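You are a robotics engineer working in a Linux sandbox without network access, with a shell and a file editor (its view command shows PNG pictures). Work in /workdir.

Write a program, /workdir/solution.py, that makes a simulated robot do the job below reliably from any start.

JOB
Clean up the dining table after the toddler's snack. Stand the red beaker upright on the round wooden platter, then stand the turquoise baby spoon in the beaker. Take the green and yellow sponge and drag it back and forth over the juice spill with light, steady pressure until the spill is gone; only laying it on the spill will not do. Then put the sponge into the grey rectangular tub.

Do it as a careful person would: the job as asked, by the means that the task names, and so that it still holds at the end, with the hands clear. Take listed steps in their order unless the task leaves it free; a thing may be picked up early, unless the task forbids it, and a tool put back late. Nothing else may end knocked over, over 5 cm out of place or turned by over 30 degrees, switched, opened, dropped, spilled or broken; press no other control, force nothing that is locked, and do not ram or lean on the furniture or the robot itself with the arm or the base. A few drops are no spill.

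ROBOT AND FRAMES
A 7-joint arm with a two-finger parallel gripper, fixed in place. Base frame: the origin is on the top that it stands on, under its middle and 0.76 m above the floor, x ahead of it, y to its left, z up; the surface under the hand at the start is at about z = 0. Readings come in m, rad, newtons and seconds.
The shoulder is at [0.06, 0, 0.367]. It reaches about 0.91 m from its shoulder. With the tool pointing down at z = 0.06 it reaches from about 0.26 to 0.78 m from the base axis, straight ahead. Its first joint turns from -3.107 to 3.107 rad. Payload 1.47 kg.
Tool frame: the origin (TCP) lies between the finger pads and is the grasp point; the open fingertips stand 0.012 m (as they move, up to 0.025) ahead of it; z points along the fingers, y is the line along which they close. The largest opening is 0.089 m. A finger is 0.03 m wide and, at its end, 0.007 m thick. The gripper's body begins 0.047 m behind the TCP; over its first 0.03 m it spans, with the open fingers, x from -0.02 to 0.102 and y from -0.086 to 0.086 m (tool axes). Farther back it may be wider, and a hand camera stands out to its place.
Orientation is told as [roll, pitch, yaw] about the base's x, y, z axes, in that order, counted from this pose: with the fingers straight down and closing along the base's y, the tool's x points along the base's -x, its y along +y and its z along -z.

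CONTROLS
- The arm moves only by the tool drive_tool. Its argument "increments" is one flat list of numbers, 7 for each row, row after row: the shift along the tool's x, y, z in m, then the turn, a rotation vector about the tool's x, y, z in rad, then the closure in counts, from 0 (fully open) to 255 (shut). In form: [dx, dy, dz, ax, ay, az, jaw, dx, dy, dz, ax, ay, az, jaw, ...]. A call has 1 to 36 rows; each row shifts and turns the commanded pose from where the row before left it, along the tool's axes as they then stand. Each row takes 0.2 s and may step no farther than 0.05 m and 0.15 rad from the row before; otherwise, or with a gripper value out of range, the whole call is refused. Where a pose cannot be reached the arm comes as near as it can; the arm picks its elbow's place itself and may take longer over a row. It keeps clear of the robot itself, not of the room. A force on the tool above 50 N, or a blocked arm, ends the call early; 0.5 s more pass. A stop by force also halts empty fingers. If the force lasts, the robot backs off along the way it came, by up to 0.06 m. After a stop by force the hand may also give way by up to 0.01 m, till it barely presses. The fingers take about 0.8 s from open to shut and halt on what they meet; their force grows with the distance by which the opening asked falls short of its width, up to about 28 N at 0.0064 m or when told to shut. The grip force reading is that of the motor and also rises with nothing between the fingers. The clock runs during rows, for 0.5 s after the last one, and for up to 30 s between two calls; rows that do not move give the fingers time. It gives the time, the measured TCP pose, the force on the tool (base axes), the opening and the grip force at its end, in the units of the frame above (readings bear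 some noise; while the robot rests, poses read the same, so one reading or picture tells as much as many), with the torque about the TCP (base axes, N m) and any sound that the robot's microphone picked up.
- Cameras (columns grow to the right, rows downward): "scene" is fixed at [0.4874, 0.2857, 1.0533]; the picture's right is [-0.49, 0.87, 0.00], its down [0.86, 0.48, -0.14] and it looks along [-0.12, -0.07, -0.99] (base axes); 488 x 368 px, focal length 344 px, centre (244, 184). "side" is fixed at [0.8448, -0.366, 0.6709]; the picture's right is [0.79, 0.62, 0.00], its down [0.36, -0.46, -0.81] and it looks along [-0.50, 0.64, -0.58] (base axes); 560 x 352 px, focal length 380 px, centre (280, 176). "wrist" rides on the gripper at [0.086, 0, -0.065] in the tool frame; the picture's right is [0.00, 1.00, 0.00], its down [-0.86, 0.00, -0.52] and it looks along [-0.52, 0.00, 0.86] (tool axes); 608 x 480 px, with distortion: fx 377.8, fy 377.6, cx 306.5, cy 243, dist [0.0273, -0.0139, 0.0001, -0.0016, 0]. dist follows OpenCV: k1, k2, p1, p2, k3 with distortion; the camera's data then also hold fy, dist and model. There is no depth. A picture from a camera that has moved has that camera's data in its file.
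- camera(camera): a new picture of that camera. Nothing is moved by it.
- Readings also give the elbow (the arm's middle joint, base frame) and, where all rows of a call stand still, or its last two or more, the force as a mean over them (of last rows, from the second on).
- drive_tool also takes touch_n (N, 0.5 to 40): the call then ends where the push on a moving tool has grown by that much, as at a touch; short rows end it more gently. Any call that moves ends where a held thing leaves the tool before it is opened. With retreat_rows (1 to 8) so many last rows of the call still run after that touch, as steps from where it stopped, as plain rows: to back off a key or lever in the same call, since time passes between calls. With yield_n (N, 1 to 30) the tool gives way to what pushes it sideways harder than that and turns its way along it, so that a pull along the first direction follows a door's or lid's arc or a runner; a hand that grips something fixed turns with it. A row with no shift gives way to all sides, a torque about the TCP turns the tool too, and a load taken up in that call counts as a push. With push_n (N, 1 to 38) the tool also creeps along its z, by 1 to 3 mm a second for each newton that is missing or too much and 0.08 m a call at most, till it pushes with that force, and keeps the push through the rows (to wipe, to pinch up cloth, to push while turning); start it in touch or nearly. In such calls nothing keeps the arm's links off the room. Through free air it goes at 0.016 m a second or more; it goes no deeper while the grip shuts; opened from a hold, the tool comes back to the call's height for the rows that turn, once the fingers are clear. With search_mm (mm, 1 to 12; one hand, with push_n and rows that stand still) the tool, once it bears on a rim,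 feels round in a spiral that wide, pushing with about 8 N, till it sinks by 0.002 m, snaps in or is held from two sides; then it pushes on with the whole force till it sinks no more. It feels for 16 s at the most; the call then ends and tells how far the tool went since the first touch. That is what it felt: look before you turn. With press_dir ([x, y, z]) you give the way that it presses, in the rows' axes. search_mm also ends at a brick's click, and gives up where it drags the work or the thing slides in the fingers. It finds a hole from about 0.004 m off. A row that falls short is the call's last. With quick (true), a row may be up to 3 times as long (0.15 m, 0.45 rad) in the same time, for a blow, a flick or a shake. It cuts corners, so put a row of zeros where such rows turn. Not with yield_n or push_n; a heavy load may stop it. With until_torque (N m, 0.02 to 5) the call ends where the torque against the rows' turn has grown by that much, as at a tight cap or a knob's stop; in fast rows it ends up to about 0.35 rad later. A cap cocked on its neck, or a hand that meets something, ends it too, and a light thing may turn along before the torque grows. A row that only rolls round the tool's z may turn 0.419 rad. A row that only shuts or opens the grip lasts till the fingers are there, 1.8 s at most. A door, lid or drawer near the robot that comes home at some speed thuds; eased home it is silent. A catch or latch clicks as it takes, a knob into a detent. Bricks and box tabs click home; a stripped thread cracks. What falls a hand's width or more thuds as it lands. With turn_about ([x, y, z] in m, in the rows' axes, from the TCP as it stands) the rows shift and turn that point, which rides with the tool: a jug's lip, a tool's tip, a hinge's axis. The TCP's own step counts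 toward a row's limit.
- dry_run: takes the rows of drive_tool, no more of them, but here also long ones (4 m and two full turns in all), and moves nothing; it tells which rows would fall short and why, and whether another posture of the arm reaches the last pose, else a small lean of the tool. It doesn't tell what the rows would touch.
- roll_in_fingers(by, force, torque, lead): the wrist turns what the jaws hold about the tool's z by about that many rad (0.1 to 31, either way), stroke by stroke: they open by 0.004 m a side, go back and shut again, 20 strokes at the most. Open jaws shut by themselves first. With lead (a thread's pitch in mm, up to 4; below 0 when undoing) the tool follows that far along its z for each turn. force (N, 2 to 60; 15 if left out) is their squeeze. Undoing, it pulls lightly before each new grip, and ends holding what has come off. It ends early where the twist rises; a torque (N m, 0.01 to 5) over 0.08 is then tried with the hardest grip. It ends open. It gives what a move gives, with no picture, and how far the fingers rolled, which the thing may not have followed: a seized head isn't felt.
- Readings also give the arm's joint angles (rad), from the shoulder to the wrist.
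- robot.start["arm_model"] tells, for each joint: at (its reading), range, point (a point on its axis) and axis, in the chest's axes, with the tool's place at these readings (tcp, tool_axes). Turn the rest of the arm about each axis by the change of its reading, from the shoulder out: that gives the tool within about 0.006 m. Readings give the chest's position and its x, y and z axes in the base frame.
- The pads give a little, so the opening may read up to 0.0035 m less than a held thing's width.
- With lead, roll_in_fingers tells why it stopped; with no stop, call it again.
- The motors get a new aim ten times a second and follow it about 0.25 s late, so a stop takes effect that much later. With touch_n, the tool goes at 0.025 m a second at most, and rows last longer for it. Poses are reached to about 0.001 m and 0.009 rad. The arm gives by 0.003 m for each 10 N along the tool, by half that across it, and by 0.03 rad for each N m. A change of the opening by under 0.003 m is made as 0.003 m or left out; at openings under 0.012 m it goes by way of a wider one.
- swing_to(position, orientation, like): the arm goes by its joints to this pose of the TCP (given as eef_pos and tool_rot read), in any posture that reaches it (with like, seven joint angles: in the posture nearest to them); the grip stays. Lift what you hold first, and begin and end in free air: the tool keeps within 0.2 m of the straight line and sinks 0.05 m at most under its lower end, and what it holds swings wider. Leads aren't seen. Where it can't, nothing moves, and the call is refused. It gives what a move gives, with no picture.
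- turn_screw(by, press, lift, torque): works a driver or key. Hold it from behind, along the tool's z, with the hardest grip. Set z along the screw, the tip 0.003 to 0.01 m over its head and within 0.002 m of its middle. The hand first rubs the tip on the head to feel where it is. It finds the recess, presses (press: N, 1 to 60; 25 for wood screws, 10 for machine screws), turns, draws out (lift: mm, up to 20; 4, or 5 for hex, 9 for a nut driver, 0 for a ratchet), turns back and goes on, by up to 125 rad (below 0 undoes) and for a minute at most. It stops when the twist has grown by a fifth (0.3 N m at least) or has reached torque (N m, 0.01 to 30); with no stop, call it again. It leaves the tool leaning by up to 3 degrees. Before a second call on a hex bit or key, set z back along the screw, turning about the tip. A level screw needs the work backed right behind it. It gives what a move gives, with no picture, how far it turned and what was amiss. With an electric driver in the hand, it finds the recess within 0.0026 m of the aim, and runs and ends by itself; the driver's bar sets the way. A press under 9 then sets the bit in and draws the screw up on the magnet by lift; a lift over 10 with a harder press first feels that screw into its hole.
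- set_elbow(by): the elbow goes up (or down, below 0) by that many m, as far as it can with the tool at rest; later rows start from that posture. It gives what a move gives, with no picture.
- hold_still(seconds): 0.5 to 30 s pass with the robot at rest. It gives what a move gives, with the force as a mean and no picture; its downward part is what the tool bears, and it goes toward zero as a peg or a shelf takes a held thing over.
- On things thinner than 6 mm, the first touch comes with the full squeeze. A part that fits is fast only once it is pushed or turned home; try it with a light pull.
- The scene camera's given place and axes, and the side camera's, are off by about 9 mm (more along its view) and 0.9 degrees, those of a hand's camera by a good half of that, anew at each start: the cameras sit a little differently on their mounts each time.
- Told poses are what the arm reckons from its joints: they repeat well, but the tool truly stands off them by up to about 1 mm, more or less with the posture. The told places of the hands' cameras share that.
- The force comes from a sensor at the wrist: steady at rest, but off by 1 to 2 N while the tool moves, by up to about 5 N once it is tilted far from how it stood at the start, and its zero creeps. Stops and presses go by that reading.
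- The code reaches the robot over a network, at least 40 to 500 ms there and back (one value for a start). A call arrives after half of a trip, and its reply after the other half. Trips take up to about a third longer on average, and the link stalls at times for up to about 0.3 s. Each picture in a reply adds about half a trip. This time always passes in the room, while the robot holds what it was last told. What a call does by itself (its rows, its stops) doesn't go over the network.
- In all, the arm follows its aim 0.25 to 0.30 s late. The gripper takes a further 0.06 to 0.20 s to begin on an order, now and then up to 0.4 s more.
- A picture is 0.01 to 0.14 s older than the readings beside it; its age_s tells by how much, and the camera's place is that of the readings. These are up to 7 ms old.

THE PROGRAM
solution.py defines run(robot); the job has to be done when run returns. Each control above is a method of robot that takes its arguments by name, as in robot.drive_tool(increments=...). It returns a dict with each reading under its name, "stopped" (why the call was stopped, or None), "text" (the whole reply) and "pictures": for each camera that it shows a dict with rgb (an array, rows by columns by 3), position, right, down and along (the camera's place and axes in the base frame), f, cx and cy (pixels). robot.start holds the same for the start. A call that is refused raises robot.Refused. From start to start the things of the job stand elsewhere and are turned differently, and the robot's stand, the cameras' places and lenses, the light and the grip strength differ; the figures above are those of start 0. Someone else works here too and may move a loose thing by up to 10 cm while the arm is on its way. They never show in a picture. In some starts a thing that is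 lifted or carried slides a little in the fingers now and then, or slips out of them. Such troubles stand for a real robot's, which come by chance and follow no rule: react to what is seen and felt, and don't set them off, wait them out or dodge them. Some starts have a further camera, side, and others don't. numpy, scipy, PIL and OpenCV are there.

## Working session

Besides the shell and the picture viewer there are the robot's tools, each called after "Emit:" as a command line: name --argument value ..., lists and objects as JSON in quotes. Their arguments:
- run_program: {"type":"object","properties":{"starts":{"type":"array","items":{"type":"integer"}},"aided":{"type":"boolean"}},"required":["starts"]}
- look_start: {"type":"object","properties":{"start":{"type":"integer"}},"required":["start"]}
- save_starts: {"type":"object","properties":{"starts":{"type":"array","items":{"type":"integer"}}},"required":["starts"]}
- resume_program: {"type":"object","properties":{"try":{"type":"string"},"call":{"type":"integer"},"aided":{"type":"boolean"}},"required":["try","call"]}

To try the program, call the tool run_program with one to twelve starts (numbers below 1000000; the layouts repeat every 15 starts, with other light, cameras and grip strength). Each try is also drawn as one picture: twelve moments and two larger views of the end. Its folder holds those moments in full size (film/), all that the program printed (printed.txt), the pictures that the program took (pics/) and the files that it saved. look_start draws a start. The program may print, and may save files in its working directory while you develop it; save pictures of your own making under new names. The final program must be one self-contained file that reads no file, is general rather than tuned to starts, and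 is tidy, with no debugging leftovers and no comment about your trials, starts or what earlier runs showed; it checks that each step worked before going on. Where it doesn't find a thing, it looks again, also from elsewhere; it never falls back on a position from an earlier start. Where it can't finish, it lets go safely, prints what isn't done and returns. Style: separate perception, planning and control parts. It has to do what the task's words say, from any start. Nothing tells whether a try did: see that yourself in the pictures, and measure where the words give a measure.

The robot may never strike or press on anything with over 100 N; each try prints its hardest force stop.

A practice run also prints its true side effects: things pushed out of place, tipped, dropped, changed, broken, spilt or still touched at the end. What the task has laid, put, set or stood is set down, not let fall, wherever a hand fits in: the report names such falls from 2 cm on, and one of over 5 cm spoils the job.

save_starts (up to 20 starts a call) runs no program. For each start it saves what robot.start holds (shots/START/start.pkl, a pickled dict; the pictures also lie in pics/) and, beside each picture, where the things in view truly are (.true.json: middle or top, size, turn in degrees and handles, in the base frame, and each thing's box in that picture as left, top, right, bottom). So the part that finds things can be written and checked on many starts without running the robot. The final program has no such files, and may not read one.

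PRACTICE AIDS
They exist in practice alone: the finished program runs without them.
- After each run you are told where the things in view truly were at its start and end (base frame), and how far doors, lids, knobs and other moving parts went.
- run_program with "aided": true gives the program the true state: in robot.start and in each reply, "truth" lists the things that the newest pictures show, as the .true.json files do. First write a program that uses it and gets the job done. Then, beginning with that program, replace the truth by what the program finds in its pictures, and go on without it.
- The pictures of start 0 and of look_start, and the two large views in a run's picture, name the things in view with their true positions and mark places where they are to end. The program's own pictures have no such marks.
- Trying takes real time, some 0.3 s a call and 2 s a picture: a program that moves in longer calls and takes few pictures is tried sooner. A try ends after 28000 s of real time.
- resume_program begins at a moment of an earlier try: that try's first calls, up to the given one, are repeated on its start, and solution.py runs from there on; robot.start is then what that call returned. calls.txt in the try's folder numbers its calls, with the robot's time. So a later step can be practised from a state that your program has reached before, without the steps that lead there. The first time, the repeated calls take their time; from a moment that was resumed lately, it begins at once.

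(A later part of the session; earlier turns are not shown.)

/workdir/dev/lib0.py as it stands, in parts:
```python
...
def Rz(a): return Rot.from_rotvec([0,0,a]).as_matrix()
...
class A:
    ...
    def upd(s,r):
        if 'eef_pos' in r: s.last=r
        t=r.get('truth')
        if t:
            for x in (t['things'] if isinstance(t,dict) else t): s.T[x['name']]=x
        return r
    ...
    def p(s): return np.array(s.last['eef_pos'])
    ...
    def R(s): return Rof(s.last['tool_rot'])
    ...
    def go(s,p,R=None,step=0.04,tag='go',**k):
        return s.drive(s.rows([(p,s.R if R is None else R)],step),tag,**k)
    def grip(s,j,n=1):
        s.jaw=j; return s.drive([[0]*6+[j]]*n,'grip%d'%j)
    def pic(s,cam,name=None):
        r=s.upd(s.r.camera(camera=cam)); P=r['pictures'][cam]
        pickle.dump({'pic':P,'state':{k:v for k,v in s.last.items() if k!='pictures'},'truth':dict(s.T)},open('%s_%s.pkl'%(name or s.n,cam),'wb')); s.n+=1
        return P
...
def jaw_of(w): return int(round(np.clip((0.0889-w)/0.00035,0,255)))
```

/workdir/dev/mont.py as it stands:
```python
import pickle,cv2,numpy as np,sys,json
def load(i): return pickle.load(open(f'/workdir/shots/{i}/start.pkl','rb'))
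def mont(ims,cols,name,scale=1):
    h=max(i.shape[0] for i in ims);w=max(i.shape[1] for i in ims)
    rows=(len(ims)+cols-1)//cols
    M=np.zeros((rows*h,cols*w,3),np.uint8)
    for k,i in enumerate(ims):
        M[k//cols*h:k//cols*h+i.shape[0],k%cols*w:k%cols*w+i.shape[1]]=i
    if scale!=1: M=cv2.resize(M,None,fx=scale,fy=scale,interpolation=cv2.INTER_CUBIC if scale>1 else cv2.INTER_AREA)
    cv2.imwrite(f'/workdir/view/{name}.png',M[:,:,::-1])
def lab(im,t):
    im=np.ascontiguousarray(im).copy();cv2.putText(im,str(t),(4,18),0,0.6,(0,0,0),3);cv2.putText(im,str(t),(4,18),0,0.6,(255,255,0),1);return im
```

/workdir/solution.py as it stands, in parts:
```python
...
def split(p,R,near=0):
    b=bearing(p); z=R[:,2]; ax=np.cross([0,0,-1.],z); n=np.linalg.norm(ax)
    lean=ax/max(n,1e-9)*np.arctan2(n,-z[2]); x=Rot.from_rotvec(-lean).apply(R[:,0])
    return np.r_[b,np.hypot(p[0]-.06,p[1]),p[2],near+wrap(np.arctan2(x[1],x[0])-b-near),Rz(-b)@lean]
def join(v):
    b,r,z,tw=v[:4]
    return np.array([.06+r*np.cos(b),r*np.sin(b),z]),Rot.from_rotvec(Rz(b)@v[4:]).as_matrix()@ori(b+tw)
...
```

View /workdir/view/a.png

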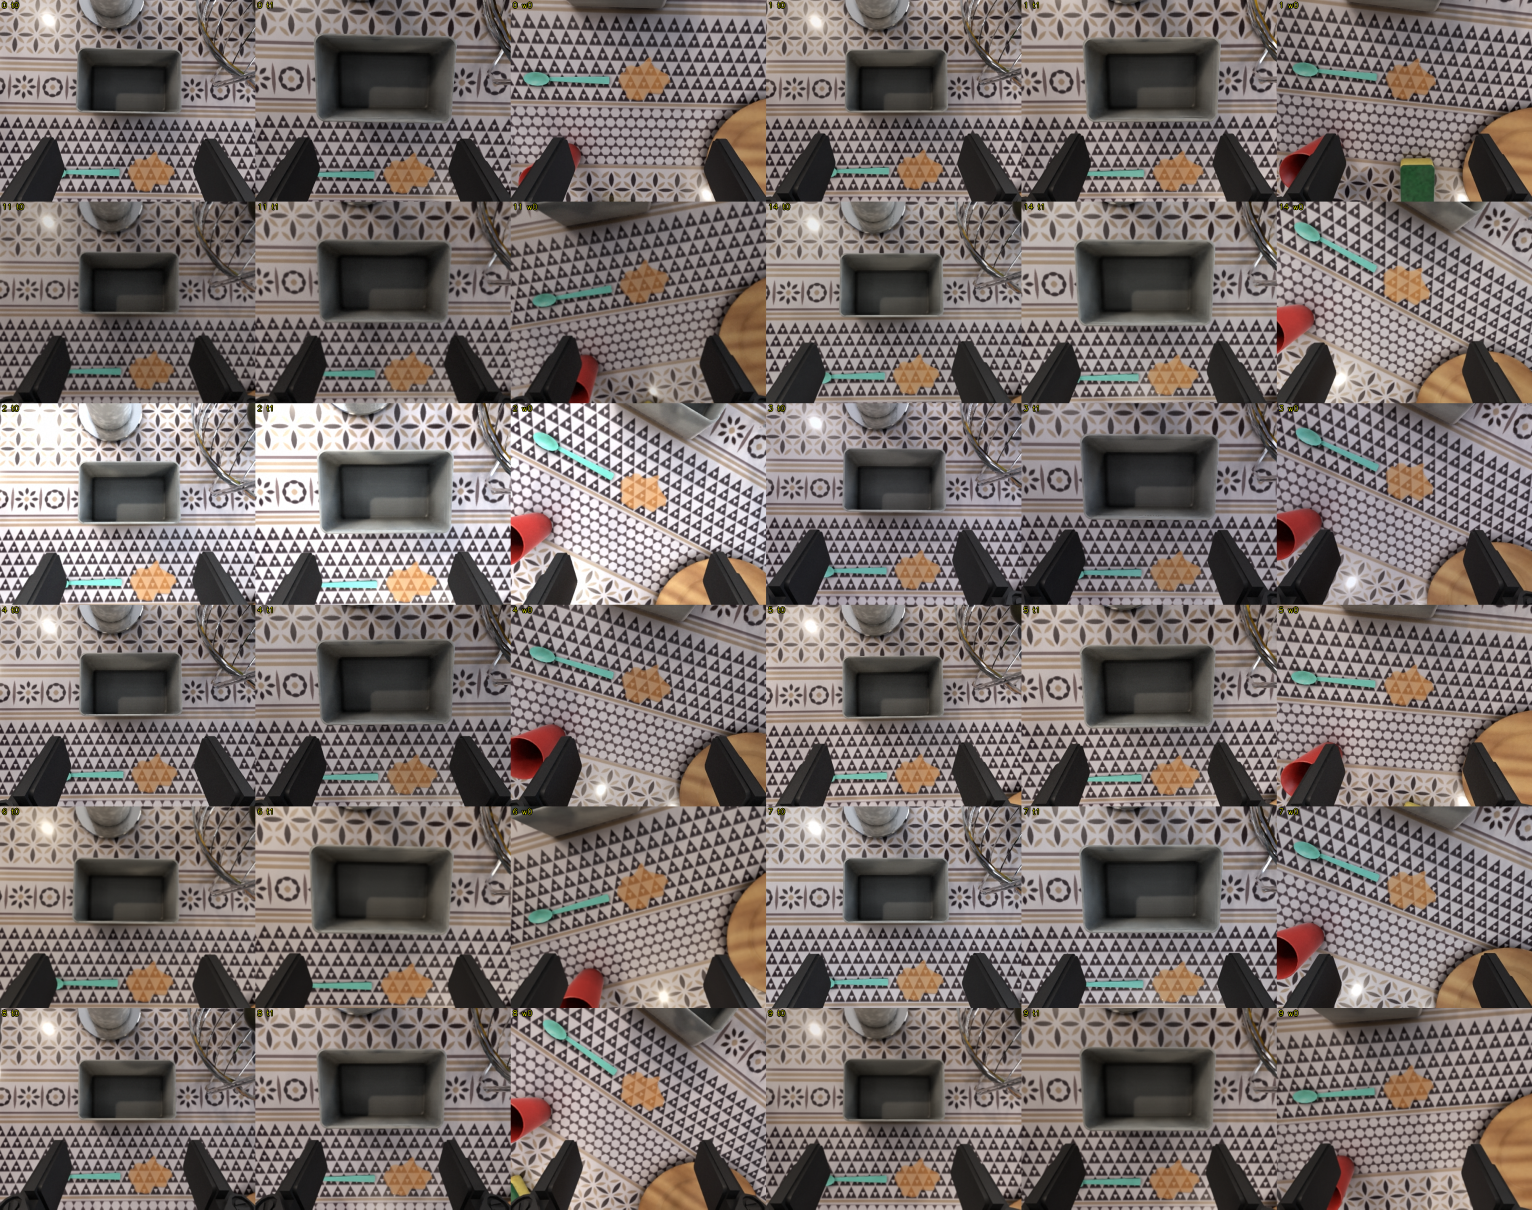

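```bash
cd /workdir; cat > parts/00_head.py <<'E'
"""Clears the table after a snack: beaker onto the platter, spoon into the beaker,
spill wiped up with the sponge, sponge into the tub.

The parts are geometry, perception, planning, control and the job that joins them.
Lengths are in m and angles in rad, in the base frame unless said otherwise.
"""
import itertools
from dataclasses import dataclass
from functools import cached_property

import cv2
import numpy as np
from scipy import ndimage
from scipy.optimize import least_squares, minimize
from scipy.spatial.transform import Rotation

# ======================================================================================
# Geometry
# ======================================================================================

UP = np.array([0.0, 0.0, 1.0])
FINGERS_DOWN = np.diag([-1.0, 1.0, -1.0])
ARM_AXIS = np.array([0.06, 0.0, 0.0])

BEAKER_HEIGHT, BEAKER_FOOT_RADIUS, BEAKER_RIM_RADIUS = 0.085, 0.024, 0.0335
BEAKER_FLOOR = 0.004
PLATTER_RADIUS, PLATTER_HEIGHT, PLATTER_FLOOR = 0.13, 0.02, 0.006
SPOON_LENGTH, SPOON_THICKNESS = 0.15, 0.006
SPONGE_SIZE = np.array([0.090, 0.061, 0.032])
TUB_SIZE = np.array([0.16, 0.10, 0.09])
TUB_WALL = 0.003
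FULL_OPENING, FINGER_HALF_WIDTH = 0.0889, 0.015


def wrap(angle):
    return (angle + np.pi) % (2 * np.pi) - np.pi


def turn(vector):
    return Rotation.from_rotvec(vector).as_matrix()


def turn_vector(matrix):
    return Rotation.from_matrix(matrix).as_rotvec()


def level(azimuth):
    return np.array([np.cos(azimuth), np.sin(azimuth), 0.0])


def azimuth_of(vector):
    return float(np.arctan2(vector[1], vector[0]))


def bearing_of(point):
    return azimuth_of(point - ARM_AXIS)


def plan_distance(a, b):
    return float(np.hypot(a[0] - b[0], a[1] - b[1]))


def at_height(point, z):
    return np.array([point[0], point[1], z], float)


def ring(radius, z, count=36):
    angles = np.arange(count) * 2 * np.pi / count
    return np.c_[radius * np.cos(angles), radius * np.sin(angles), np.full(count, z)]


def lattice(*axes):
    return np.array(list(itertools.product(*axes)), float)


def hand_rotation(heading, pitch=0.0):
    """Fingers down, hand camera towards `heading`, fingers swung that way by `pitch`."""
    return turn(UP * (heading - np.pi)) @ FINGERS_DOWN @ turn([0.0, pitch, 0.0])


def finger_reach(width):
    """How far the fingertips stand ahead of the TCP at this opening."""
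    return float(np.interp(width, [0.0, 0.014, 0.034, 0.06, 0.075, 0.089],
                           [0.0246, 0.0254, 0.0249, 0.0212, 0.0173, 0.0124]))


@dataclass
class Pose:
    position: np.ndarray
    rotation: np.ndarray

    def __matmul__(self, other):
        return Pose(self.apply(other.position), self.rotation @ other.rotation)

    def apply(self, points):
        return np.asarray(points, float) @ self.rotation.T + self.position

    def inverse(self):
        return Pose(-self.rotation.T @ self.position, self.rotation.T)

    def shifted(self, offset):
        return Pose(self.position + offset, self.rotation)

    def gap(self, other):
        """The distance and the angle to another pose."""
        return (float(np.linalg.norm(other.position - self.position)),
                float(np.linalg.norm(turn_vector(self.rotation.T @ other.rotation))))

    def towards(self, other, share):
        rotation = self.rotation @ turn(share * turn_vector(self.rotation.T @ other.rotation))
        return Pose(self.position + share * (other.position - self.position), rotation)

    @property
    def heading(self):
        return azimuth_of(self.rotation[:, 0])


E
cat > parts/10_view.py <<'E'
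# ======================================================================================
# Perception: cameras
# ======================================================================================

class Grid:
    """A square, level raster onto which pictures are redrawn as if seen from above."""

    def __init__(self, centre, half, step):
        offsets = np.arange(-round(half / step), round(half / step) + 1) * step
        x, y = np.meshgrid(offsets, offsets)
        self.points = np.dstack([x, y, np.zeros_like(x)]) + centre
        self.step = step

    def point(self, column, row):
        return self.points[0, 0] + self.step * np.array([column, row, 0.0])


class View:
    """A picture with its camera's geometry; for the hand camera also the tool's state."""

    def __init__(self, picture, mount=np.zeros(6), tool=None, width=None):
        self.rgb = np.ascontiguousarray(picture["rgb"], np.uint8)
        self.focal = np.array([picture["f"], picture.get("fy", picture["f"])], float)
        self.middle = np.array([picture["cx"], picture["cy"]], float) - 0.5
        self.lens = np.array(picture.get("dist", np.zeros(5)), float)
        axes = np.column_stack([picture[name] for name in ("right", "down", "along")])
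        self.told = Pose(np.array(picture["position"], float), turn(turn_vector(axes)))
        self.tool, self.width = tool, width
        self.remount(mount)

    def remount(self, mount):
        """Corrects the told place by a shift and a turn in the camera's own axes."""
        self.pose = self.told @ Pose(mount[:3], turn(mount[3:]))

    def _distort(self, flat):
        k1, k2, p1, p2, k3 = self.lens
        x, y = flat[..., 0], flat[..., 1]
        r2 = np.minimum(x * x + y * y, 2.0)
        radial = 1 + r2 * (k1 + r2 * (k2 + r2 * k3))
        return np.stack([x * radial + 2 * p1 * x * y + p2 * (r2 + 2 * x * x),
                         y * radial + 2 * p2 * x * y + p1 * (r2 + 2 * y * y)], axis=-1)

    def project(self, points):
        local = self.pose.inverse().apply(points)
        flat = np.clip(local[..., :2] / np.maximum(local[..., 2:], 1e-3), -5.0, 5.0)
        return self._distort(flat) * self.focal + self.middle

    def cast(self, pixels, z):
        """Where the rays through these pixels meet the level plane at height z."""
        seen = (np.asarray(pixels, float) - self.middle) / self.focal
        flat = seen
        for _ in range(4):
            flat = flat + seen - self._distort(flat)
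        rays = np.concatenate([flat, np.ones_like(flat[..., :1])], -1) @ self.pose.rotation.T
        drop = self.pose.position[2] - z
        return self.pose.position + rays * drop / np.maximum(-rays[..., 2:], 1e-3)

    def redraw(self, image, grid):
        pixels = self.project(grid.points).astype(np.float32)
        return cv2.remap(image.astype(np.float32), pixels, None, cv2.INTER_LINEAR)

    def outline(self, points):
        """The mask of the convex hull of these points in the picture."""
        mask = np.zeros(self.rgb.shape[:2], np.uint8)
        hull = cv2.convexHull(np.round(self.project(points)).astype(np.int32))
        return cv2.fillConvexPoly(mask, hull, 1) > 0

    def clear_area(self, margin=0.002):
        """The pixels that are neither at the picture's border nor behind a finger."""
        clear = np.zeros(self.rgb.shape[:2], bool)
        clear[3:-3, 3:-3] = True
        if self.tool is None:
            return clear
        tip, inner = finger_reach(self.width) + margin, self.width / 2 - margin
        across = (-FINGER_HALF_WIDTH - margin, FINGER_HALF_WIDTH + margin)
        sections = ((0.008, 0.0), (0.015, 0.014), (0.024, 0.034))
        for side, (thickness, back) in itertools.product((-1, 1), sections):
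            outer = inner + thickness + 2 * margin
            block = lattice(across, (side * inner, side * outer), (tip - back, -0.05))
            clear &= ~self.outline(self.tool.apply(block))
        return clear

    @cached_property
    def grey(self):
        return self.rgb.mean(axis=2, dtype=np.float32)


def best_match(image, patch):
    """The column and row at which the patch fits the image best, and how well."""
    scores = cv2.matchTemplate(image, patch, cv2.TM_CCOEFF_NORMED)
    row, column = np.unravel_index(np.argmax(scores), scores.shape)
    if not (0 < row < scores.shape[0] - 1 and 0 < column < scores.shape[1] - 1):
        return np.array([column, row], float), 0.0
    lines = (scores[row, column - 1:column + 2], scores[row - 1:row + 2, column])
    fine = [(a - c) / (2 * min(a - 2 * b + c, -1e-6)) for a, b, c in lines]
    return np.array([column, row]) + fine, float(scores[row, column])


def match_table_pattern(first, second, centre):
    """Pairs of pixels that show the same spot of the tablecloth in two views."""
    grid = Grid(at_height(centre, 0.0), 0.22, 0.001)
    maps, valid = [], []
    for view in (first, second):
        seen = view.redraw(view.clear_area(0.012), grid) > 0.99
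        shade = view.redraw(np.log(view.grey + 10), grid)
        valid.append(ndimage.minimum_filter(seen, 15))
        maps.append((shade - cv2.GaussianBlur(shade, (0, 0), 5)) * valid[-1])
    place, _ = best_match(maps[1][50:-50, 50:-50], maps[0][90:-90, 90:-90])
    right, down = np.round(place - 40).astype(int)
    half, wide = 18, 24
    pairs = []
    for row, column in itertools.product(range(70, len(maps[0]) - 70, 20), repeat=2):
        here = np.s_[row - half:row + half + 1, column - half:column + half + 1]
        there = np.s_[row + down - wide:row + down + wide + 1,
                      column + right - wide:column + right + wide + 1]
        if not (valid[0][here].all() and valid[1][there].all()) or maps[0][here].std() < 0.08:
            continue
        place, score = best_match(maps[1][there], maps[0][here])
        if score > 0.85:
            moved = place - (wide - half) + (column + right, row + down)
            pairs.append((first.project(grid.point(column, row)),
                          second.project(grid.point(*moved))))
    return np.array(pairs).reshape(-1, 2, 2)


def calibrate_hand_camera(views, centre):
    """The mounting error under which all views show the flat tablecloth alike, or None."""
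    spread = np.array([0.008] * 3 + [0.012] * 3)
    mount = np.zeros(6)

    def misfit(candidate, matches):
        for view in views:
            view.remount(candidate)
        gaps = [a.cast(pairs[:, 0], 0.0) - b.cast(pairs[:, 1], 0.0) for a, b, pairs in matches]
        return np.r_[np.vstack(gaps)[:, :2].ravel() / 0.001, candidate / spread]

    for loss in ("soft_l1", "cauchy"):
        matches = [(a, b, match_table_pattern(a, b, centre))
                   for a, b in itertools.combinations(views, 2)]
        if sum(len(pairs) > 10 for _, _, pairs in matches) < 3:
            return None
        mount = least_squares(misfit, mount, args=(matches,), x_scale=spread, loss=loss).x
        error = np.median(np.abs(misfit(mount, matches)))
    return mount if error < 0.6 else None


E
cat > dev/common.py <<'E'
import sys,glob,pickle,json,time;sys.path.insert(0,'/workdir/dev')
from mont import *
src=''.join(open(f).read() for f in sorted(glob.glob('/workdir/parts/*.py')))
open('/workdir/dev/sol.py','w').write(src)
from sol import *
import sol
def toolpose(st): return Pose(np.array(st['eef_pos']),Rotation.from_euler('xyz',st['tool_rot']).as_matrix()@FINGERS_DOWN)
def lv(f,mount=np.zeros(6)):
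    D=pickle.load(open(f,'rb'))
    if 'wrist' in f: v=View(D['pic'],mount,toolpose(D['state']),D['state']['width'])
    else: v=View(D['pic'])
    v.T=D['truth']; v.name=f.split('/')[-2][9:]+' '+f.split('/')[-1][:-4]; return v
RUNS=sorted(glob.glob('/workdir/runs/007_*'),key=lambda s:int(s.split('start')[1]))
np.set_printoptions(precision=1,suppress=True,linewidth=200)
E
cat > dev/t_cal.py <<'E'
from common import *
M={}
for r in RUNS:
    V=[lv(f'{r}/c{i}_wrist.pkl') for i in range(4)]; c=np.array(V[0].T['red beaker']['centre'])
    t=time.time(); m=calibrate_hand_camera(V,c); dt=time.time()-t; M[r]=m
    ms=[(a,b,match_table_pattern(a,b,c)) for a,b in itertools.combinations(V,2)]
    def res(ms): return np.vstack([a.cast(p[:,0],0)-b.cast(p[:,1],0) for a,b,p in ms])[:,:2]*1000
    g=res(ms)
    W=[lv(f'{r}/{n}_wrist.pkl',m) for n in ('s0','w0','t0','t1')]; c2=(np.array(V[0].T['baby spoon']['centre'])+V[0].T['sink caddy']['centre'])/2
    ms2=[(a,b,match_table_pattern(a,b,c2)) for a,b in itertools.combinations(W,2)]; g2=res(ms2)
    f0=V[0].focal.copy(); c0=V[0].middle.copy()
    def mf(x):
        for v in V+W: v.remount(x[:6]); v.focal=f0*(1+x[6]); v.middle=c0+x[7:9]*400
        return np.vstack([a.cast(p[:,0],x[9])-b.cast(p[:,1],x[9]) for a,b,p in ms+ms2])[:,:2].ravel()*1000
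    s=least_squares(mf,np.r_[m,0,0,0,0],loss='cauchy',x_scale=0.01)
    print(r[-7:],m*1000,len(g),'%.2f'%np.median(abs(g)),'other',len(g2),'%.2f'%np.median(abs(g2)),'%.1fs'%dt,'| free',s.x*1000,'%.2f'%np.median(abs(s.fun)))
pickle.dump(M,open('/workdir/dev/mounts.pkl','wb'))
E
python3 dev/t_cal.py
```

```text
_start0 [-2.4 -1.   6.2 -1.3  7.2 -9.6] 421 0.07 other 139 0.65 0.9s | free [ -2.5  -0.4   5.6   1.1   9.5 -12.2   1.    1.7  -1.    0.4] 0.09
_start1 [-1.2  1.7  0.2  2.8 -7.4 -0.4] 403 0.06 other 133 0.57 0.9s | free [-1.3  2.   0.1  3.8 -7.5  4.3 -1.   0.3 -0.7  0.2] 0.06
_start2 [ 1.  -4.  -0.8 21.2 -9.3 34.9] 510 0.38 other 190 2.00 0.9s | free [ 0.3 -4.9 -0.2 17.  -0.4  4.6  5.6  3.6  3.  -0.6] 0.36
_start3 [ 1.3  6.  -1.3 -2.4 -0.4 -8.9] 344 0.06 other 207 0.74 0.8s | free [ 1.4  5.9 -1.6 -3.4 -2.1 -2.9  4.7 -0.6  1.1  0.2] 0.09
_start4 [ -1.7   2.1  -2.1  -6.7 -11.5  10.1] 388 0.07 other 133 1.45 0.9s | free [ -1.6   2.2  -1.8  -8.1 -10.    3.4   7.    0.5   2.4   0.1] 0.09
_start5 [-0.7 -3.6 -4.8 -4.5 10.2  9.3] 457 0.07 other 132 0.30 0.9s | free [-0.8 -2.7 -5.4 -2.6 10.7 11.2 -0.7  0.5 -0.6  0.8] 0.07
_start6 [ 0.7 -4.6 12.1  2.1  5.3 -3. ] 554 0.12 other 207 1.23 0.9s | free [ 0.2 -2.4 10.4  3.1  8.7 -9.9 -1.6  0.9  2.9  1.7] 0.14
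_start7 [-0.1 -5.4  7.   2.6 -7.7 14.4] 499 0.17 other 208 0.79 0.9s | free [-0.6 -5.2  6.2  3.6 -4.2  6.6  4.3  1.1 -0.4  0.2] 0.16
_start8 [ -0.2  -0.2 -15.3  -1.6   0.9   1.7] 423 0.11 other 200 0.63 0.9s | free [ -0.    0.3 -15.1  -1.7   2.5  -1.5   2.6   1.6   1.3   0.3] 0.12
_start9 [ 1.5 -1.2 -2.  -4.   1.3 -6.6] 420 0.05 other 181 0.28 0.9s | free [ 1.7 -1.1 -2.2 -4.  -0.7 -3.4  0.  -1.1  0.2  0.1] 0.06
start11 [-3.9 -1.3 -3.3 -3.8  9.3 -6.8] 434 0.11 other 135 0.85 0.9s | free [-4.1  0.3 -4.8  1.6  5.6 -1.3 -4.3 -3.2 -2.9  1.2] 0.12
start14 [ 2.  -2.2  4.8  3.5 11.7 -0.8] 433 0.13 other 197 1.13 0.9s | free [ 2.2 -1.6  3.4  5.5  8.6  8.3 -4.5 -1.2 -1.7  0.4] 0.14
```

```bash
cd /workdir; python3 - <<'E'
import re
s=open('parts/10_view.py').read()
s=s.replace('''        return self.rgb.mean(axis=2, dtype=np.float32)
''','''        return self.rgb.mean(axis=2, dtype=np.float32)

    @cached_property
    def tones(self):
        """Log red/green, log green/blue and brightness, relative to the cloth's white."""
        rgb = cv2.GaussianBlur(self.rgb.astype(np.float32), (0, 0), 0.7)
        pale = rgb[rgb.min(axis=2) >= 0.72 * rgb.max(axis=2)]
        pale = pale if len(pale) > 500 else rgb.reshape(-1, 3)
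        shade = pale.sum(axis=1)
        low, high = np.percentile(shade, [70, 90])
        white = np.median(pale[(shade >= low) & (shade <= high)], axis=0)
        red, green, blue = np.moveaxis(rgb / np.maximum(white, 1.0) + 0.04, 2, 0)
        return np.log(red / green), np.log(green / blue), (red + green + blue) / 3

    @property
    def aim(self):
        """The spot of the table in the upper middle of the picture."""
        return self.cast(self.middle * [1.0, 0.75], 0.0)
''')
s=s.replace('def match_table_pattern(first, second, centre):','def match_table_pattern(first, second):').replace('Grid(at_height(centre, 0.0), 0.22, 0.001)','Grid((first.aim + second.aim) / 2, 0.22, 0.001)')
s=s.replace('def calibrate_hand_camera(views, centre):','def calibrate_hand_camera(views):').replace('''[(a, b, match_table_pattern(a, b, centre))
                   for a, b in itertools.combinations(views, 2)]''','''[(a, b, match_table_pattern(a, b)) for a, b in itertools.combinations(views, 2)
                   if plan_distance(a.aim, b.aim) < 0.25]''')
open('parts/10_view.py','w').write(s)
E
cat > dev/t_cal.py <<'E'
from common import *
M={}
for r in RUNS:
    V=[lv(f) for f in sorted(glob.glob(r+'/*_wrist.pkl'))]
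    t=time.time(); m=calibrate_hand_camera(V); dt=time.time()-t; M[r]=m
    print(r[-7:],m*1000,'%.1fs'%dt)
pickle.dump(M,open('/workdir/dev/mounts.pkl','wb'))
E
python3 dev/t_cal.py; cat > dev/t_col.py <<'E'
from common import *
M=pickle.load(open('/workdir/dev/mounts.pkl','rb'))
def regions(T):
    c=lambda k:at_height(T[k]['centre'],0)
    s=level(np.radians(T['baby spoon']['yaw'])); n=np.array([s[1],-s[0],0])
    return {'red':c('red beaker')+ring(0.028,0.085),'wood':c('wooden platter')+ring(0.11,0.015),'green':c('sponge')+ring(0.024,0.032),
      'turq':c('baby spoon')+0.055*s+ring(0.007,0.003),'spill':c('baby spoon')-0.135*s+ring(0.022,0),'tub':c('sink caddy')+np.array([a*.07*s+b*.043*n+.09*UP for a in(-1,1) for b in (-1,1)]),
      'cloth':c('baby spoon')+np.array([a*s+b*n for a in(-0.25,-0.08) for b in (-0.17,-0.05)]),'cloth2':c('baby spoon')+np.array([a*s+b*n for a in(-0.25,0.08) for b in (0.05,0.1)])}
names={'red':['c1'],'wood':['pl'],'green':['p0'],'turq':['s0'],'spill':['w0'],'tub':['t1'],'cloth':['w0','c1'],'cloth2':['w0']}
np.set_printoptions(precision=2)
for k,ns in names.items():
    rows=[]
    for r in RUNS:
      for n in ns:
        v=lv(f'{r}/{n}_wrist.pkl',M[r]); m=v.outline(regions(v.T)[k])&v.clear_area()
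        rows.append([np.percentile(t[m],[0.3 if 'cloth' in k else 3,50,99.7 if 'cloth' in k else 97]) for t in v.tones])
    rows=np.array(rows)
    print('%6s'%k,*['%s: lo %.2f med %.2f..%.2f hi %.2f |'%(nm,rows[:,i,0].min(),rows[:,i,1].min(),rows[:,i,1].max(),rows[:,i,2].max()) for i,nm in enumerate('abL')])
E
python3 dev/t_col.py
```

```text
_start0 [ -2.   -0.7   5.8  -0.7   6.5 -10.7] 3.5s
_start1 [-1.3  1.5 -0.2  2.4 -7.8  2.9] 4.0s
_start2 [-2.4 -5.4  0.5 18.7  4.5  1. ] 3.4s
_start3 [ 2.2  5.6  0.1 -3.  -3.9 -1.3] 2.4s
_start4 [-1.9  1.8  0.2 -6.8 -9.6  3.3] 2.8s
_start5 [-0.6 -3.4 -4.5 -4.   9.9  8.3] 3.4s
_start6 [ -0.1  -3.9  11.2   3.3   8.8 -12.2] 2.9s
_start7 [-1.2 -5.1  7.1  3.6 -3.8  4.6] 3.2s
_start8 [ -0.4   0.  -14.5  -1.    2.   -0.7] 3.3s
_start9 [ 1.4 -1.1 -1.9 -3.5  1.1 -5.4] 2.6s
start11 [-4.2 -0.  -4.9 -1.   9.1  0.2] 3.5s
start14 [ 1.8 -1.6  2.7  4.6 11.   4.9] 2.7s
   red a: lo 0.52 med 1.08..1.23 hi 1.80 | b: lo -0.11 med 0.02..0.07 hi 0.24 | L: lo 0.07 med 0.10..0.13 hi 0.37 |
  wood a: lo 0.18 med 0.23..0.25 hi 0.31 | b: lo 0.34 med 0.38..0.41 hi 0.46 | L: lo 0.55 med 0.67..0.74 hi 0.85 |
 green a: lo -0.72 med -0.66..-0.56 hi -0.50 | b: lo 0.38 med 0.41..0.46 hi 0.50 | L: lo 0.32 med 0.37..0.43 hi 0.46 |
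  turq a: lo -0.59 med -0.57..-0.46 hi -0.35 | b: lo 0.01 med 0.08..0.11 hi 0.13 | L: lo 0.69 med 0.81..0.88 hi 0.98 |
 spill a: lo 0.17 med 0.22..0.24 hi 0.35 | b: lo 0.25 med 0.30..0.34 hi 0.49 | L: lo 0.58 med 0.75..0.81 hi 0.87 |
   tub a: lo -0.11 med -0.05..-0.03 hi 0.01 | b: lo -0.04 med 0.02..0.05 hi 0.11 | L: lo 0.12 med 0.32..0.37 hi 0.65 |
 cloth a: lo -0.75 med -0.00..0.02 hi 0.15 | b: lo -0.08 med -0.02..0.00 hi 0.65 | L: lo 0.32 med 0.94..1.03 hi 1.22 |
cloth2 a: lo -0.03 med 0.00..0.01 hi 0.16 | b: lo -0.10 med -0.02..-0.01 hi 0.03 | L: lo 0.16 med 0.73..0.80 hi 1.12 |
```

```bash
cd /workdir; cat > parts/20_find.py <<'E'
# ======================================================================================
# Perception: things
# ======================================================================================

DIRECTIONS = ring(1.0, 0.0, 48)[:, :2]


def red_mask(view):
    red, yellow, _ = view.tones
    return (red > 0.35) & (red - yellow > 0.25)


def turquoise_mask(view):
    red, yellow, _ = view.tones
    return (red < -0.2) & (yellow < -0.42 * red) & (yellow > 0.3 * red)


def sponge_mask(view):
    red, yellow, _ = view.tones
    return (yellow > 0.12) & (yellow - red > 0.36) & (yellow > -0.42 * red) & (red < 0.25 * yellow)


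def amber_mask(view, strength=0.42):
    red, yellow, _ = view.tones
    return (red + yellow > strength) & (red > 0.35 * yellow) & (red < 1.4 * yellow)


def rounded_box(size, corner, edge):
    half = np.asarray(size) / 2
    centres = lattice(*[(corner - h, h - corner) for h in half[:2]], [0.0])
    rings = [ring(radius, side * z, 12) for side in (-1, 1)
             for radius, z in ((corner, half[2] - edge), (corner - edge, half[2]))]
    return (centres[:, None] + np.vstack(rings)).reshape(-1, 3)


@dataclass(eq=False)
class Kind:
    """What a thing looks like, and the ways in which it can rest on a level surface."""
    name: str
    hull: np.ndarray
    mask: object
    rests: dict

    def resting(self, rest, x, y, heading, floor=0.0):
        rotation = turn(UP * heading) @ turn(self.rests[rest])
        return Pose(np.array([x, y, floor - (self.hull @ rotation[2]).min()]), rotation)


FLAT = {"flat": np.zeros(3)}
BEAKER_TAPER = np.arctan((BEAKER_RIM_RADIUS - BEAKER_FOOT_RADIUS) / BEAKER_HEIGHT)
BEAKER = Kind("beaker",
              np.vstack([ring(BEAKER_FOOT_RADIUS, -BEAKER_HEIGHT / 2),
                         ring(BEAKER_RIM_RADIUS, BEAKER_HEIGHT / 2)]),
              red_mask, {**FLAT, "on its side": np.array([0.0, np.pi / 2 - BEAKER_TAPER, 0.0])})
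PLATTER = Kind("platter",
               np.vstack([ring(0.08, -PLATTER_HEIGHT / 2), ring(PLATTER_RADIUS, PLATTER_HEIGHT / 2, 72)]),
               amber_mask, FLAT)
SPOON = Kind("spoon",
             np.vstack([lattice([-SPOON_LENGTH / 2], (-0.0068, 0.0068), (-0.003, 0.002)),
                        ring(1.0, 0.001) * [0.021, 0.012, 1.0] + [SPOON_LENGTH / 2 - 0.021, 0, 0]]),
             turquoise_mask, FLAT)
SPONGE = Kind("sponge", rounded_box(SPONGE_SIZE, 0.007, 0.003), sponge_mask,
              {**FLAT, "on its side": np.array([np.pi / 2, 0.0, 0.0]),
               "on its end": np.array([0.0, np.pi / 2, 0.0])})
TUB = Kind("tub", lattice(*[(-h, h) for h in TUB_SIZE / 2]), None, FLAT)


@dataclass
class Sighting:
    kind: Kind
    pose: Pose
    rest: str = "flat"
    score: float = 1.0

    @property
    def position(self):
        return self.pose.position

    @property
    def points(self):
        return self.pose.apply(self.kind.hull)


class Silhouette:
    """A patch of colour, told by how far it extends in each direction of the picture."""

    def __init__(self, view, pixels):
        self.view, self.pixels = view, pixels
        self.extent = (pixels @ DIRECTIONS.T).max(axis=0) + 0.5

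    @cached_property
    def clear(self):
        return self.view.clear_area()

    def hidden(self, points):
        """The directions in which the outline of this shape can't be seen."""
        pixels = self.view.project(points)
        outermost = pixels[(pixels @ DIRECTIONS.T).argmax(axis=0)]
        return ~ndimage.map_coordinates(self.clear, outermost.T[::-1], order=0)

    def misfit(self, points, hidden):
        excess = (self.view.project(points) @ DIRECTIONS.T).max(axis=0) - self.extent
        return np.where(hidden, np.minimum(excess, 0.0), excess)

    def overlap(self, points):
        """How well patch and shape cover each other, from 0 to 1."""
        whole = self.view.outline(points)
        seen = cv2.fillConvexPoly(np.zeros(whole.shape, np.uint8), cv2.convexHull(self.pixels), 1) > 0
        either = ((whole | seen) & self.clear).sum()
        return float((whole & seen & self.clear).sum() / max(either, 1))


def silhouettes(view, mask, least=12):
    mask = cv2.morphologyEx(mask.astype(np.uint8), cv2.MORPH_CLOSE, np.ones((3, 3), np.uint8))
    contours, _ = cv2.findContours(mask, cv2.RETR_EXTERNAL, cv2.CHAIN_APPROX_NONE)
    contours = sorted(contours, key=cv2.contourArea, reverse=True)
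    return [Silhouette(view, contour[:, 0]) for contour in contours
            if cv2.contourArea(contour) >= least]


def patches_of(kind, view):
    """The patches of a thing's colour, without the specks of the cloth's pattern."""
    size = 5 if kind is PLATTER else 1 if kind is SPOON and view.tool is None else 3
    kernel = cv2.getStructuringElement(cv2.MORPH_ELLIPSE, (size, size))
    return silhouettes(view, cv2.morphologyEx(kind.mask(view).astype(np.uint8), cv2.MORPH_OPEN, kernel))


def fit_shape(hull, patches, pose_of, guess, spread):
    """The parameters of `pose_of` under which the hull has the patches' outlines."""
    guess, spread = np.array(guess, float), np.array(spread, float)

    def misfit(values, hidden):
        points = pose_of(values).apply(hull)
        parts = [patch.misfit(points, unseen) / 1.5 for patch, unseen in zip(patches, hidden)]
        return np.concatenate(parts + [(values - guess) / spread])

    values = guess
    for loss in ("soft_l1", "cauchy"):
        hidden = [patch.hidden(pose_of(values).apply(hull)) for patch in patches]
        result = least_squares(misfit, values, args=(hidden,), x_scale=spread, loss=loss,
                               max_nfev=25, ftol=1e-3)
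        values = result.x
    return values, result.cost


def within_reach(point):
    return 0.1 < plan_distance(point, ARM_AXIS) < 0.97


def find_coloured(kind, view, floor=0.0):
    """Everything in the view that looks like this kind of thing, best first."""
    length = np.ptp(kind.hull, axis=0).max()
    found = []
    for patch in patches_of(kind, view)[:10]:
        spots = view.cast(patch.pixels, floor + np.ptp(kind.hull[:, 2]) / 2)
        (x, y), sides, degrees = cv2.minAreaRect(spots[:, :2].astype(np.float32))
        if not (0.4 * length < max(sides) < 2.2 * length and within_reach((x, y))):
            continue
        along = np.radians(degrees) + (np.pi / 2 if sides[1] > sides[0] else 0.0)
        fits = []
        for rest in kind.rests:
            is_round = rest == "flat" and kind in (BEAKER, PLATTER)
            turns = (0.0,) if is_round else (0.0, np.pi / 2 if kind is SPONGE else np.pi)
            for heading in along + np.array(turns):
                values, cost = fit_shape(kind.hull, [patch], lambda v: kind.resting(rest, *v, floor),
                                         [x, y, heading], [0.1, 0.1, 2.0])
                doubt = cost if rest == "flat" else 1.3 * cost + 4.0
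                fits.append((doubt, rest, kind.resting(rest, *values, floor)))
        _, rest, pose = min(fits, key=lambda fit: fit[0])
        points = pose.apply(kind.hull)
        score = patch.overlap(points) * min(1.0, 1.3 - patch.hidden(points).mean())
        found.append(Sighting(kind, pose, rest, score))
    return sorted(found, key=lambda sighting: -sighting.score)


E
cat > dev/t_find.py <<'E'
from common import *
M=pickle.load(open('/workdir/dev/mounts.pkl','rb'))
TN={'beaker':'red beaker','platter':'wooden platter','spoon':'baby spoon','sponge':'sponge','tub':'sink caddy'}
def err(s,T):
    t=T[TN[s.kind.name]]; e=(s.position-t['centre'])[:2]*1000
    if s.kind is SPONGE:
        c=np.array(t['corners'])[:,:2]; d=max((c[2]-c[1],c[1]-c[0]),key=np.linalg.norm); a=np.degrees(wrap(2*(s.pose.heading-azimuth_of(d)))/2)
    elif s.kind is SPOON: a=np.degrees(wrap(s.pose.heading-np.radians(t['yaw'])))
    elif s.kind is TUB: a=np.degrees(wrap(2*(s.pose.heading-np.radians(t['yaw'])))/2)
    else: a=0
    return np.hypot(*e),a
if __name__=='__main__':
  for k,ns in ((BEAKER,['c1','c3']),(PLATTER,['pl']),(SPOON,['s0','w0']),(SPONGE,['p0','p1'])):
    for n in ns:
        o=[];t=time.time()
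        for r in RUNS:
            v=lv(f'{r}/{n}_wrist.pkl',M[r]); f=find_coloured(k,v)
            o.append('-' if not f else '%.1f/%.0f/%.2f%s'%(*err(f[0],v.T),f[0].score,'' if f[0].rest=='flat' else 'S'))
        print(k.name,n,*o,'%.2fs'%((time.time()-t)/12))
  def dims(k,ns,shape,d0):
    out=[]
    for r in RUNS:
        V=[lv(f'{r}/{n}_wrist.pkl',M[r]) for n in ns]; f=find_coloured(k,V[0])
        if not f or f[0].score<.9: continue
        s=f[0]; P=[patches_of(k,v)[0] for v in V]
        g=lambda x:np.concatenate([p.misfit(Pose(np.r_[x[:2],s.position[2]],turn(UP*x[2])).apply(shape(x[3:])),p.hidden(s.points)) for p in P])
        out.append(least_squares(g,np.r_[s.position[:2],s.pose.heading,d0],loss='soft_l1',x_scale=.01).x[3:])
    print(k.name,np.median(out,0)*1000,np.std(out,0)*1000)
  dims(BEAKER,['c0','c1','c2','c3'],lambda d:np.vstack([ring(d[0],-.0425),ring(d[1],.0425)]),[.024,.033])
  dims(PLATTER,['pl'],lambda d:ring(d[0],.01,72),[.13])
  dims(SPONGE,['p0','p1'],lambda d:rounded_box([d[0],d[1],.032],d[2],d[3]),[.09,.06,.007,.003])
  dims(SPOON,['s0','w0'],lambda d:np.vstack([lattice([-d[0]/2],(-d[1],d[1]),(-.003,.002)),ring(1,.001)*[d[2],d[3],1]+[d[0]/2-d[2],0,0]]),[.15,.0068,.021,.012])
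E
python3 dev/t_find.py
```

```text
beaker c1 1.5/0/0.96 0.5/0/0.97 0.7/0/0.95 2.2/0/0.97 1.7/0/0.96 1.0/0/0.96 1.4/0/0.98 1.8/0/0.96 1.6/0/0.95 0.7/0/0.96 1.6/0/0.96 0.9/0/0.96 0.04s
beaker c3 2.7/0/0.95 2.0/0/0.95 2.3/0/0.96 2.9/0/0.96 2.9/0/0.95 1.9/0/0.95 2.4/0/0.94 2.1/0/0.96 3.0/0/0.95 1.8/0/0.95 2.7/0/0.94 1.5/0/0.96 0.05s
platter pl 1.0/0/0.98 0.9/0/0.98 1.5/0/0.99 0.8/0/0.98 0.8/0/0.98 0.8/0/0.98 2.4/0/0.98 4.6/0/0.87 1.4/0/0.98 1.1/0/0.98 1.7/0/0.98 1.6/0/0.98 0.04s
spoon s0 0.6/-0/0.92 1.4/0/0.94 2.2/0/0.92 0.4/-0/0.93 1.5/0/0.94 0.9/0/0.93 2.6/-0/0.92 1.1/-0/0.96 2.2/-0/0.93 1.3/0/0.94 1.7/-0/0.93 1.2/-0/0.92 0.04s
spoon w0 1.0/-0/0.97 1.7/0/0.93 2.9/0/0.94 1.0/-0/0.93 2.3/0/0.94 1.3/1/0.94 3.5/-0/0.92 1.8/-0/0.93 2.9/-0/0.92 2.2/0/0.94 1.3/-0/0.92 1.9/-0/0.94 0.04s
sponge p0 2.7/1/0.88 2.1/3/0.90 1.7/1/0.90 3.7/3/0.90 3.9/0/0.90 4.2/-4/0.89 2.7/3/0.90 2.9/1/0.91 3.5/-2/0.90 2.7/0/0.89 4.0/1/0.89 1.1/2/0.90 0.07s
sponge p1 1.9/4/0.89 2.7/-3/0.90 1.6/2/0.90 2.7/-1/0.91 3.6/1/0.90 4.2/-2/0.89 2.6/0/0.90 3.5/3/0.89 3.0/-1/0.90 3.2/-3/0.90 3.7/1/0.89 2.1/2/0.90 0.07s
beaker [27.  34.3] [0.1 0.1]
platter [129.3] [0.3]
sponge [94.3 64.6  7.5  1.4] [0. 0. 0. 0.]
spoon [149.7   6.6  22.9  13.4] [0.3 0.1 0.7 0.1]
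```

Emit:
save_starts --starts '[20,21,22,23,24,25,26,27,28,29,30,31,32,33,34,35,36,37,38,39]'

```text
shots/20: start.pkl, pics/000_scene.true.json, pics/000_wrist.true.json, pics/000_side.true.json
shots/21: start.pkl, pics/000_scene.true.json, pics/000_wrist.true.json, pics/000_side.true.json
shots/22: start.pkl, pics/000_scene.true.json, pics/000_wrist.true.json, pics/000_side.true.json
shots/23: start.pkl, pics/000_scene.true.json, pics/000_wrist.true.json, pics/000_side.true.json
shots/24: start.pkl, pics/000_scene.true.json, pics/000_wrist.true.json, pics/000_side.true.json
shots/25: start.pkl, pics/000_scene.true.json, pics/000_wrist.true.json, pics/000_side.true.json
shots/26: start.pkl, pics/000_scene.true.json, pics/000_wrist.true.json, pics/000_side.true.json
shots/27: start.pkl, pics/000_scene.true.json, pics/000_wrist.true.json, pics/000_side.true.json
shots/28: start.pkl, pics/000_scene.true.json, pics/000_wrist.true.json, pics/000_side.true.json
shots/29: start.pkl, pics/000_scene.true.json, pics/000_wrist.true.json, pics/000_side.true.json
shots/30: start.pkl, pics/000_scene.true.json, pics/000_wrist.true.json, pics/000_side.true.json
shots/31: start.pkl, pics/000_scene.true.json, pics/000_wrist.true.json, pics/000_side.true.json
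shots/32: start.pkl, pics/000_scene.true.json, pics/000_wrist.true.json, pics/000_side.true.json
shots/33: start.pkl, pics/000_scene.true.json, pics/000_wrist.true.json, pics/000_side.true.json
shots/34: start.pkl, pics/000_scene.true.json, pics/000_wrist.true.json, pics/000_side.true.json
shots/35: start.pkl, pics/000_scene.true.json, pics/000_wrist.true.json, pics/000_side.true.json
shots/36: start.pkl, pics/000_scene.true.json, pics/000_wrist.true.json, pics/000_side.true.json
shots/37: start.pkl, pics/000_scene.true.json, pics/000_wrist.true.json, pics/000_side.true.json
shots/38: start.pkl, pics/000_scene.true.json, pics/000_wrist.true.json, pics/000_side.true.json
shots/39: start.pkl, pics/000_scene.true.json, pics/000_wrist.true.json, pics/000_side.true.json
```

```bash
cd /workdir
grep -n ' 7[2-8]\.' runs/006_start4/calls.txt; cat dev/lib0.py > solution.py; cat >> solution.py <<'E'
def run(robot):
    a=A(robot); T=a.T; a.jaw=111; a.show=lambda *x:None
    a.upd(robot.hold_still(seconds=0.5)); a.pic('wrist','x')
    h=a.R.T@(np.array(T['sponge']['centre'])-a.p)
    t=np.array([0.765,-0.327,0]); R=a.R@Rz(np.pi/2)
    a.go(t+[0,0,0.14]-R@h,R); a.go(t+[0,0,0.03]-R@h,R,step=0.005,touch_n=2.0); a.pic('wrist','y'); print(a.p,T['sponge'])
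    a.grip(jaw_of(0.07)); a.go(a.p+[0,0,0.08]); a.pic('wrist','z'); print(T['sponge'])
E
```

```text
51:51 72.0 s drive_tool
52:52 72.3 s camera
53:53 74.2 s drive_tool
54:54 74.5 s camera
55:55 76.1 s drive_tool
56:56 76.3 s camera
57:57 77.5 s drive_tool
58:58 77.8 s camera
```

Emit:
resume_program --try "006_start4" --call 55 --aided true

```text
start 4: the program ran to its end; ended at 89 s after 8 calls; force stops 0; side effects: none; picture: runs/009_start4/film.png
truly, at the start (base frame, m): red beaker middle [0.589, -0.042, 0.043], turned 49.0 degrees; wooden platter middle [0.327, -0.344, 0.01], turned 49.0 degrees; baby spoon middle [0.696, -0.148, 0.003], turned 49.0 degrees; sponge middle [0.357, 0.047, 0.016]; sink caddy middle [0.765, -0.327, 0.045], turned 49.0 degrees
truly, at the end (base frame, m): red beaker middle [0.589, -0.042, 0.043], turned 49.0 degrees; wooden platter middle [0.327, -0.344, 0.01], turned 49.0 degrees; baby spoon middle [0.696, -0.148, 0.003], turned 49.0 degrees; sponge middle [0.762, -0.324, 0.02]; sink caddy middle [0.752, -0.317, 0.045], turned 48.0 degrees; kitchen roll middle [0.939, -0.425, 0.12], turned 49.0 degrees; kitchen roll holder middle [0.939, -0.425, 0.139], turned 74.0 degrees; bunch of bananas middle [0.738, -0.639, 0.24], turned 45.0 degrees; wire fruit stand middle [0.701, -0.622, 0.216], turned 101.0 degrees; avocado middle [0.712, -0.632, 0.049], turned 156.0 degrees; used kitchen roll middle [0.767, -0.652, 0.249], turned -115.0 degrees
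[ 0.7582 -0.3201  0.0891] {'name': 'sponge', 'centre': [0.764, -0.327, 0.066], 'corners': [[0.771, -0.273, 0.059], [0.714, -0.345, 0.051], [0.769, -0.38, 0.051], [0.814, -0.311, 0.082]], 'top_z': 0.104}
{'name': 'sponge', 'centre': [0.762, -0.324, 0.02], 'corners': [[0.709, -0.334, 0.033], [0.752, -0.376, 0.021], [0.815, -0.313, 0.033], [0.772, -0.271, 0.021]], 'top_z': 0.036}
```

```bash
cd /workdir; cat dev/lib0.py > solution.py; cat >> solution.py <<'E'
def run(robot):
    a=A(robot); T=a.T; a.show=lambda *x:None
    def dry(way,jaw=255):
        r=robot.dry_run(increments=[float(x) for row in a.rows(way,1,3,jaw) for x in row]); print('DRY',np.round(way[-1][0],3).tolist(),jaw,r['text'][17:105])
    t=np.array(T['sink caddy']['centre']); t[2]=0; ya=np.radians(T['sink caddy']['yaw']); R=down(ya-np.pi)
    a.go(t+[0,0,0.2],R)
    for w in (0.084,0.078,0.074,0.070,0.066,0.06,0.05,0.04):
        a.go(t+[0,0,0.125],R,step=0.02); a.grip(jaw_of(w))
        a.go(t+[0,0,0.04],R,step=0.004,touch_n=2.0); print(w,a.last['width'],(a.p-t).round(4))
    a.go(t+[0,0,0.2],R,step=0.02)
    Rr=down(-np.pi/2)
    a.go([0.36,0.2,0.2],Rr); a.grip(255)
    dry([([0.13,0.215,0.2],Rr),([0.13,0.215,0.1],Rr)])
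    dry([([0.3,0.19,0.105],Rr),([0.1,0.19,0.105],Rr)])
    dry([([0.3,0.19,0.03],Rr),([0.1,0.19,0.03],Rr)])
    dry([([0.3,0.19,0.03],Rr),([0.1,0.19,0.03],Rr)],0)
    dry([([0.36,0.0,0.03],Rr),([0.1,0.0,0.03],Rr)])
    dry([([0.36,0.0,0.13],Rr),([0.1,0.0,0.13],Rr)])
    dry([([0.36,0.0,0.25],Rr),([0.1,0.0,0.25],Rr)])
    a.grip(0)
    dry([([0.3,0.19,0.03],Rr),([0.1,0.19,0.03],Rr)],0)
    c=np.array(T['sponge']['corners'])[:,:2]; m=np.r_[c.mean(0),0]; e=max((c[2]-c[1],c[1]-c[0]),key=np.linalg.norm); e=e*np.sign(e[0]); ys=np.arctan2(e[1],e[0])-np.pi
    a.jaw=jaw_of(0.08); a.go(m+[0,0,0.15],down(ys)); a.go(m+[0,0,0.033],down(ys),step=0.02); a.grip(jaw_of(0.045)); a.go(m+[0,0,0.2],down(ys))
    a.go(t+[0,0,0.2],R); a.go(t+[0,0,0.125],R); a.pic('wrist','y'); print(T['sponge'])
    a.grip(jaw_of(0.08)); a.go(t+[0,0,0.2],R); a.pic('wrist','z'); print(T['sponge'])
E
```

```text
(no output)
```

Emit:
run_program --starts '[1]' --aided true

```text
start 1: the program ran to its end; ended at 69 s after 47 calls; force stops 0; side effects: none; picture: runs/010_start1/film.png
truly, at the start (base frame, m): red beaker middle [0.133, 0.361, 0.043], turned 137.0 degrees; wooden platter middle [0.427, 0.09, 0.01], turned 137.0 degrees; baby spoon middle [0.242, 0.465, 0.003], turned 137.0 degrees; sponge middle [0.233, 0.198, 0.016]; sink caddy middle [0.424, 0.529, 0.045], turned 137.0 degrees; bunch of bananas middle [0.735, 0.492, 0.24], turned 134.0 degrees; wire fruit stand middle [0.717, 0.455, 0.216], turned -171.0 degrees
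truly, at the end (base frame, m): red beaker middle [0.133, 0.361, 0.043], turned 137.0 degrees; wooden platter middle [0.427, 0.09, 0.01], turned 137.0 degrees; baby spoon middle [0.242, 0.465, 0.003], turned 137.0 degrees; sponge middle [0.436, 0.518, 0.02]; sink caddy middle [0.424, 0.53, 0.045], turned 137.0 degrees; kitchen roll middle [0.526, 0.699, 0.12], turned 137.0 degrees; bunch of bananas middle [0.735, 0.492, 0.24], turned 134.0 degrees; kitchen roll holder middle [0.526, 0.699, 0.139], turned 162.0 degrees; wire fruit stand middle [0.717, 0.455, 0.216], turned -171.0 degrees; used kitchen roll middle [0.748, 0.52, 0.249], turned -27.0 degrees; avocado middle [0.727, 0.466, 0.049], turned -116.0 degrees
0.084 0.084 [ 0.0003 -0.0003  0.1041]
0.078 0.078 [-0.0003  0.0001  0.0984]
0.074 0.0739 [ 0.0002 -0.0001  0.0995]
0.07 0.0701 [0.     0.0002 0.1006]
0.066 0.066 [-1.000e-04  2.000e-04  1.004e-01]
0.06 0.06 [ 0.0003 -0.0006  0.0678]
0.05 0.0499 [0.0006 0.0002 0.0645]
0.04 0.0401 [-0.0008  0.      0.0608]
DRY [0.13, 0.215, 0.1] 255  row 2 (row 2: the arm would meet the robot's body; short by 0.029 m and 0.0 rad; no cle
DRY [0.1, 0.19, 0.105] 255  row 2 (row 2: the arm would meet the robot's body; short by 0.051 m and 0.0 rad; no cle
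DRY [0.1, 0.19, 0.03] 255  row 2 (row 2: the arm would meet the robot's body; short by 0.09 m and 0.0 rad; no clea
DRY [0.1, 0.19, 0.03] 0  row 2 (row 2: the arm would meet the robot's body; short by 0.09 m and 0.0 rad; no clea
DRY [0.1, 0.0, 0.03] 255  row 2 (row 2: the arm would meet the robot's body; short by 0.092 m and 0.0 rad; no cle
DRY [0.1, 0.0, 0.13] 255  row 2 (row 2: joint 4 at its end (1 is at the shoulder); short by 0.141 m and 0.0 rad; 
DRY [0.1, 0.0, 0.25] 255  row 2 (row 2: the arm would meet the robot's body; short by 0.081 m and 0.0 rad; no cle
DRY [0.1, 0.19, 0.03] 0  row 2 (row 2: the arm would meet the robot's body; short by 0.125 m and 0.0 rad; no cle
{'name': 'sponge', 'centre': [0.425, 0.528, 0.103], 'corners': [[0.372, 0.534, 0.091], [0.436, 0.476, 0.091], [0.478, 0.522, 0.091], [0.414, 0.581, 0.091]], 'top_z': 0.12}
{'name': 'sponge', 'centre': [0.436, 0.518, 0.02], 'corners': [[0.446, 0.465, 0.021], [0.489, 0.507, 0.007], [0.426, 0.571, 0.007], [0.383, 0.529, 0.007]], 'top_z': 0.036}
```

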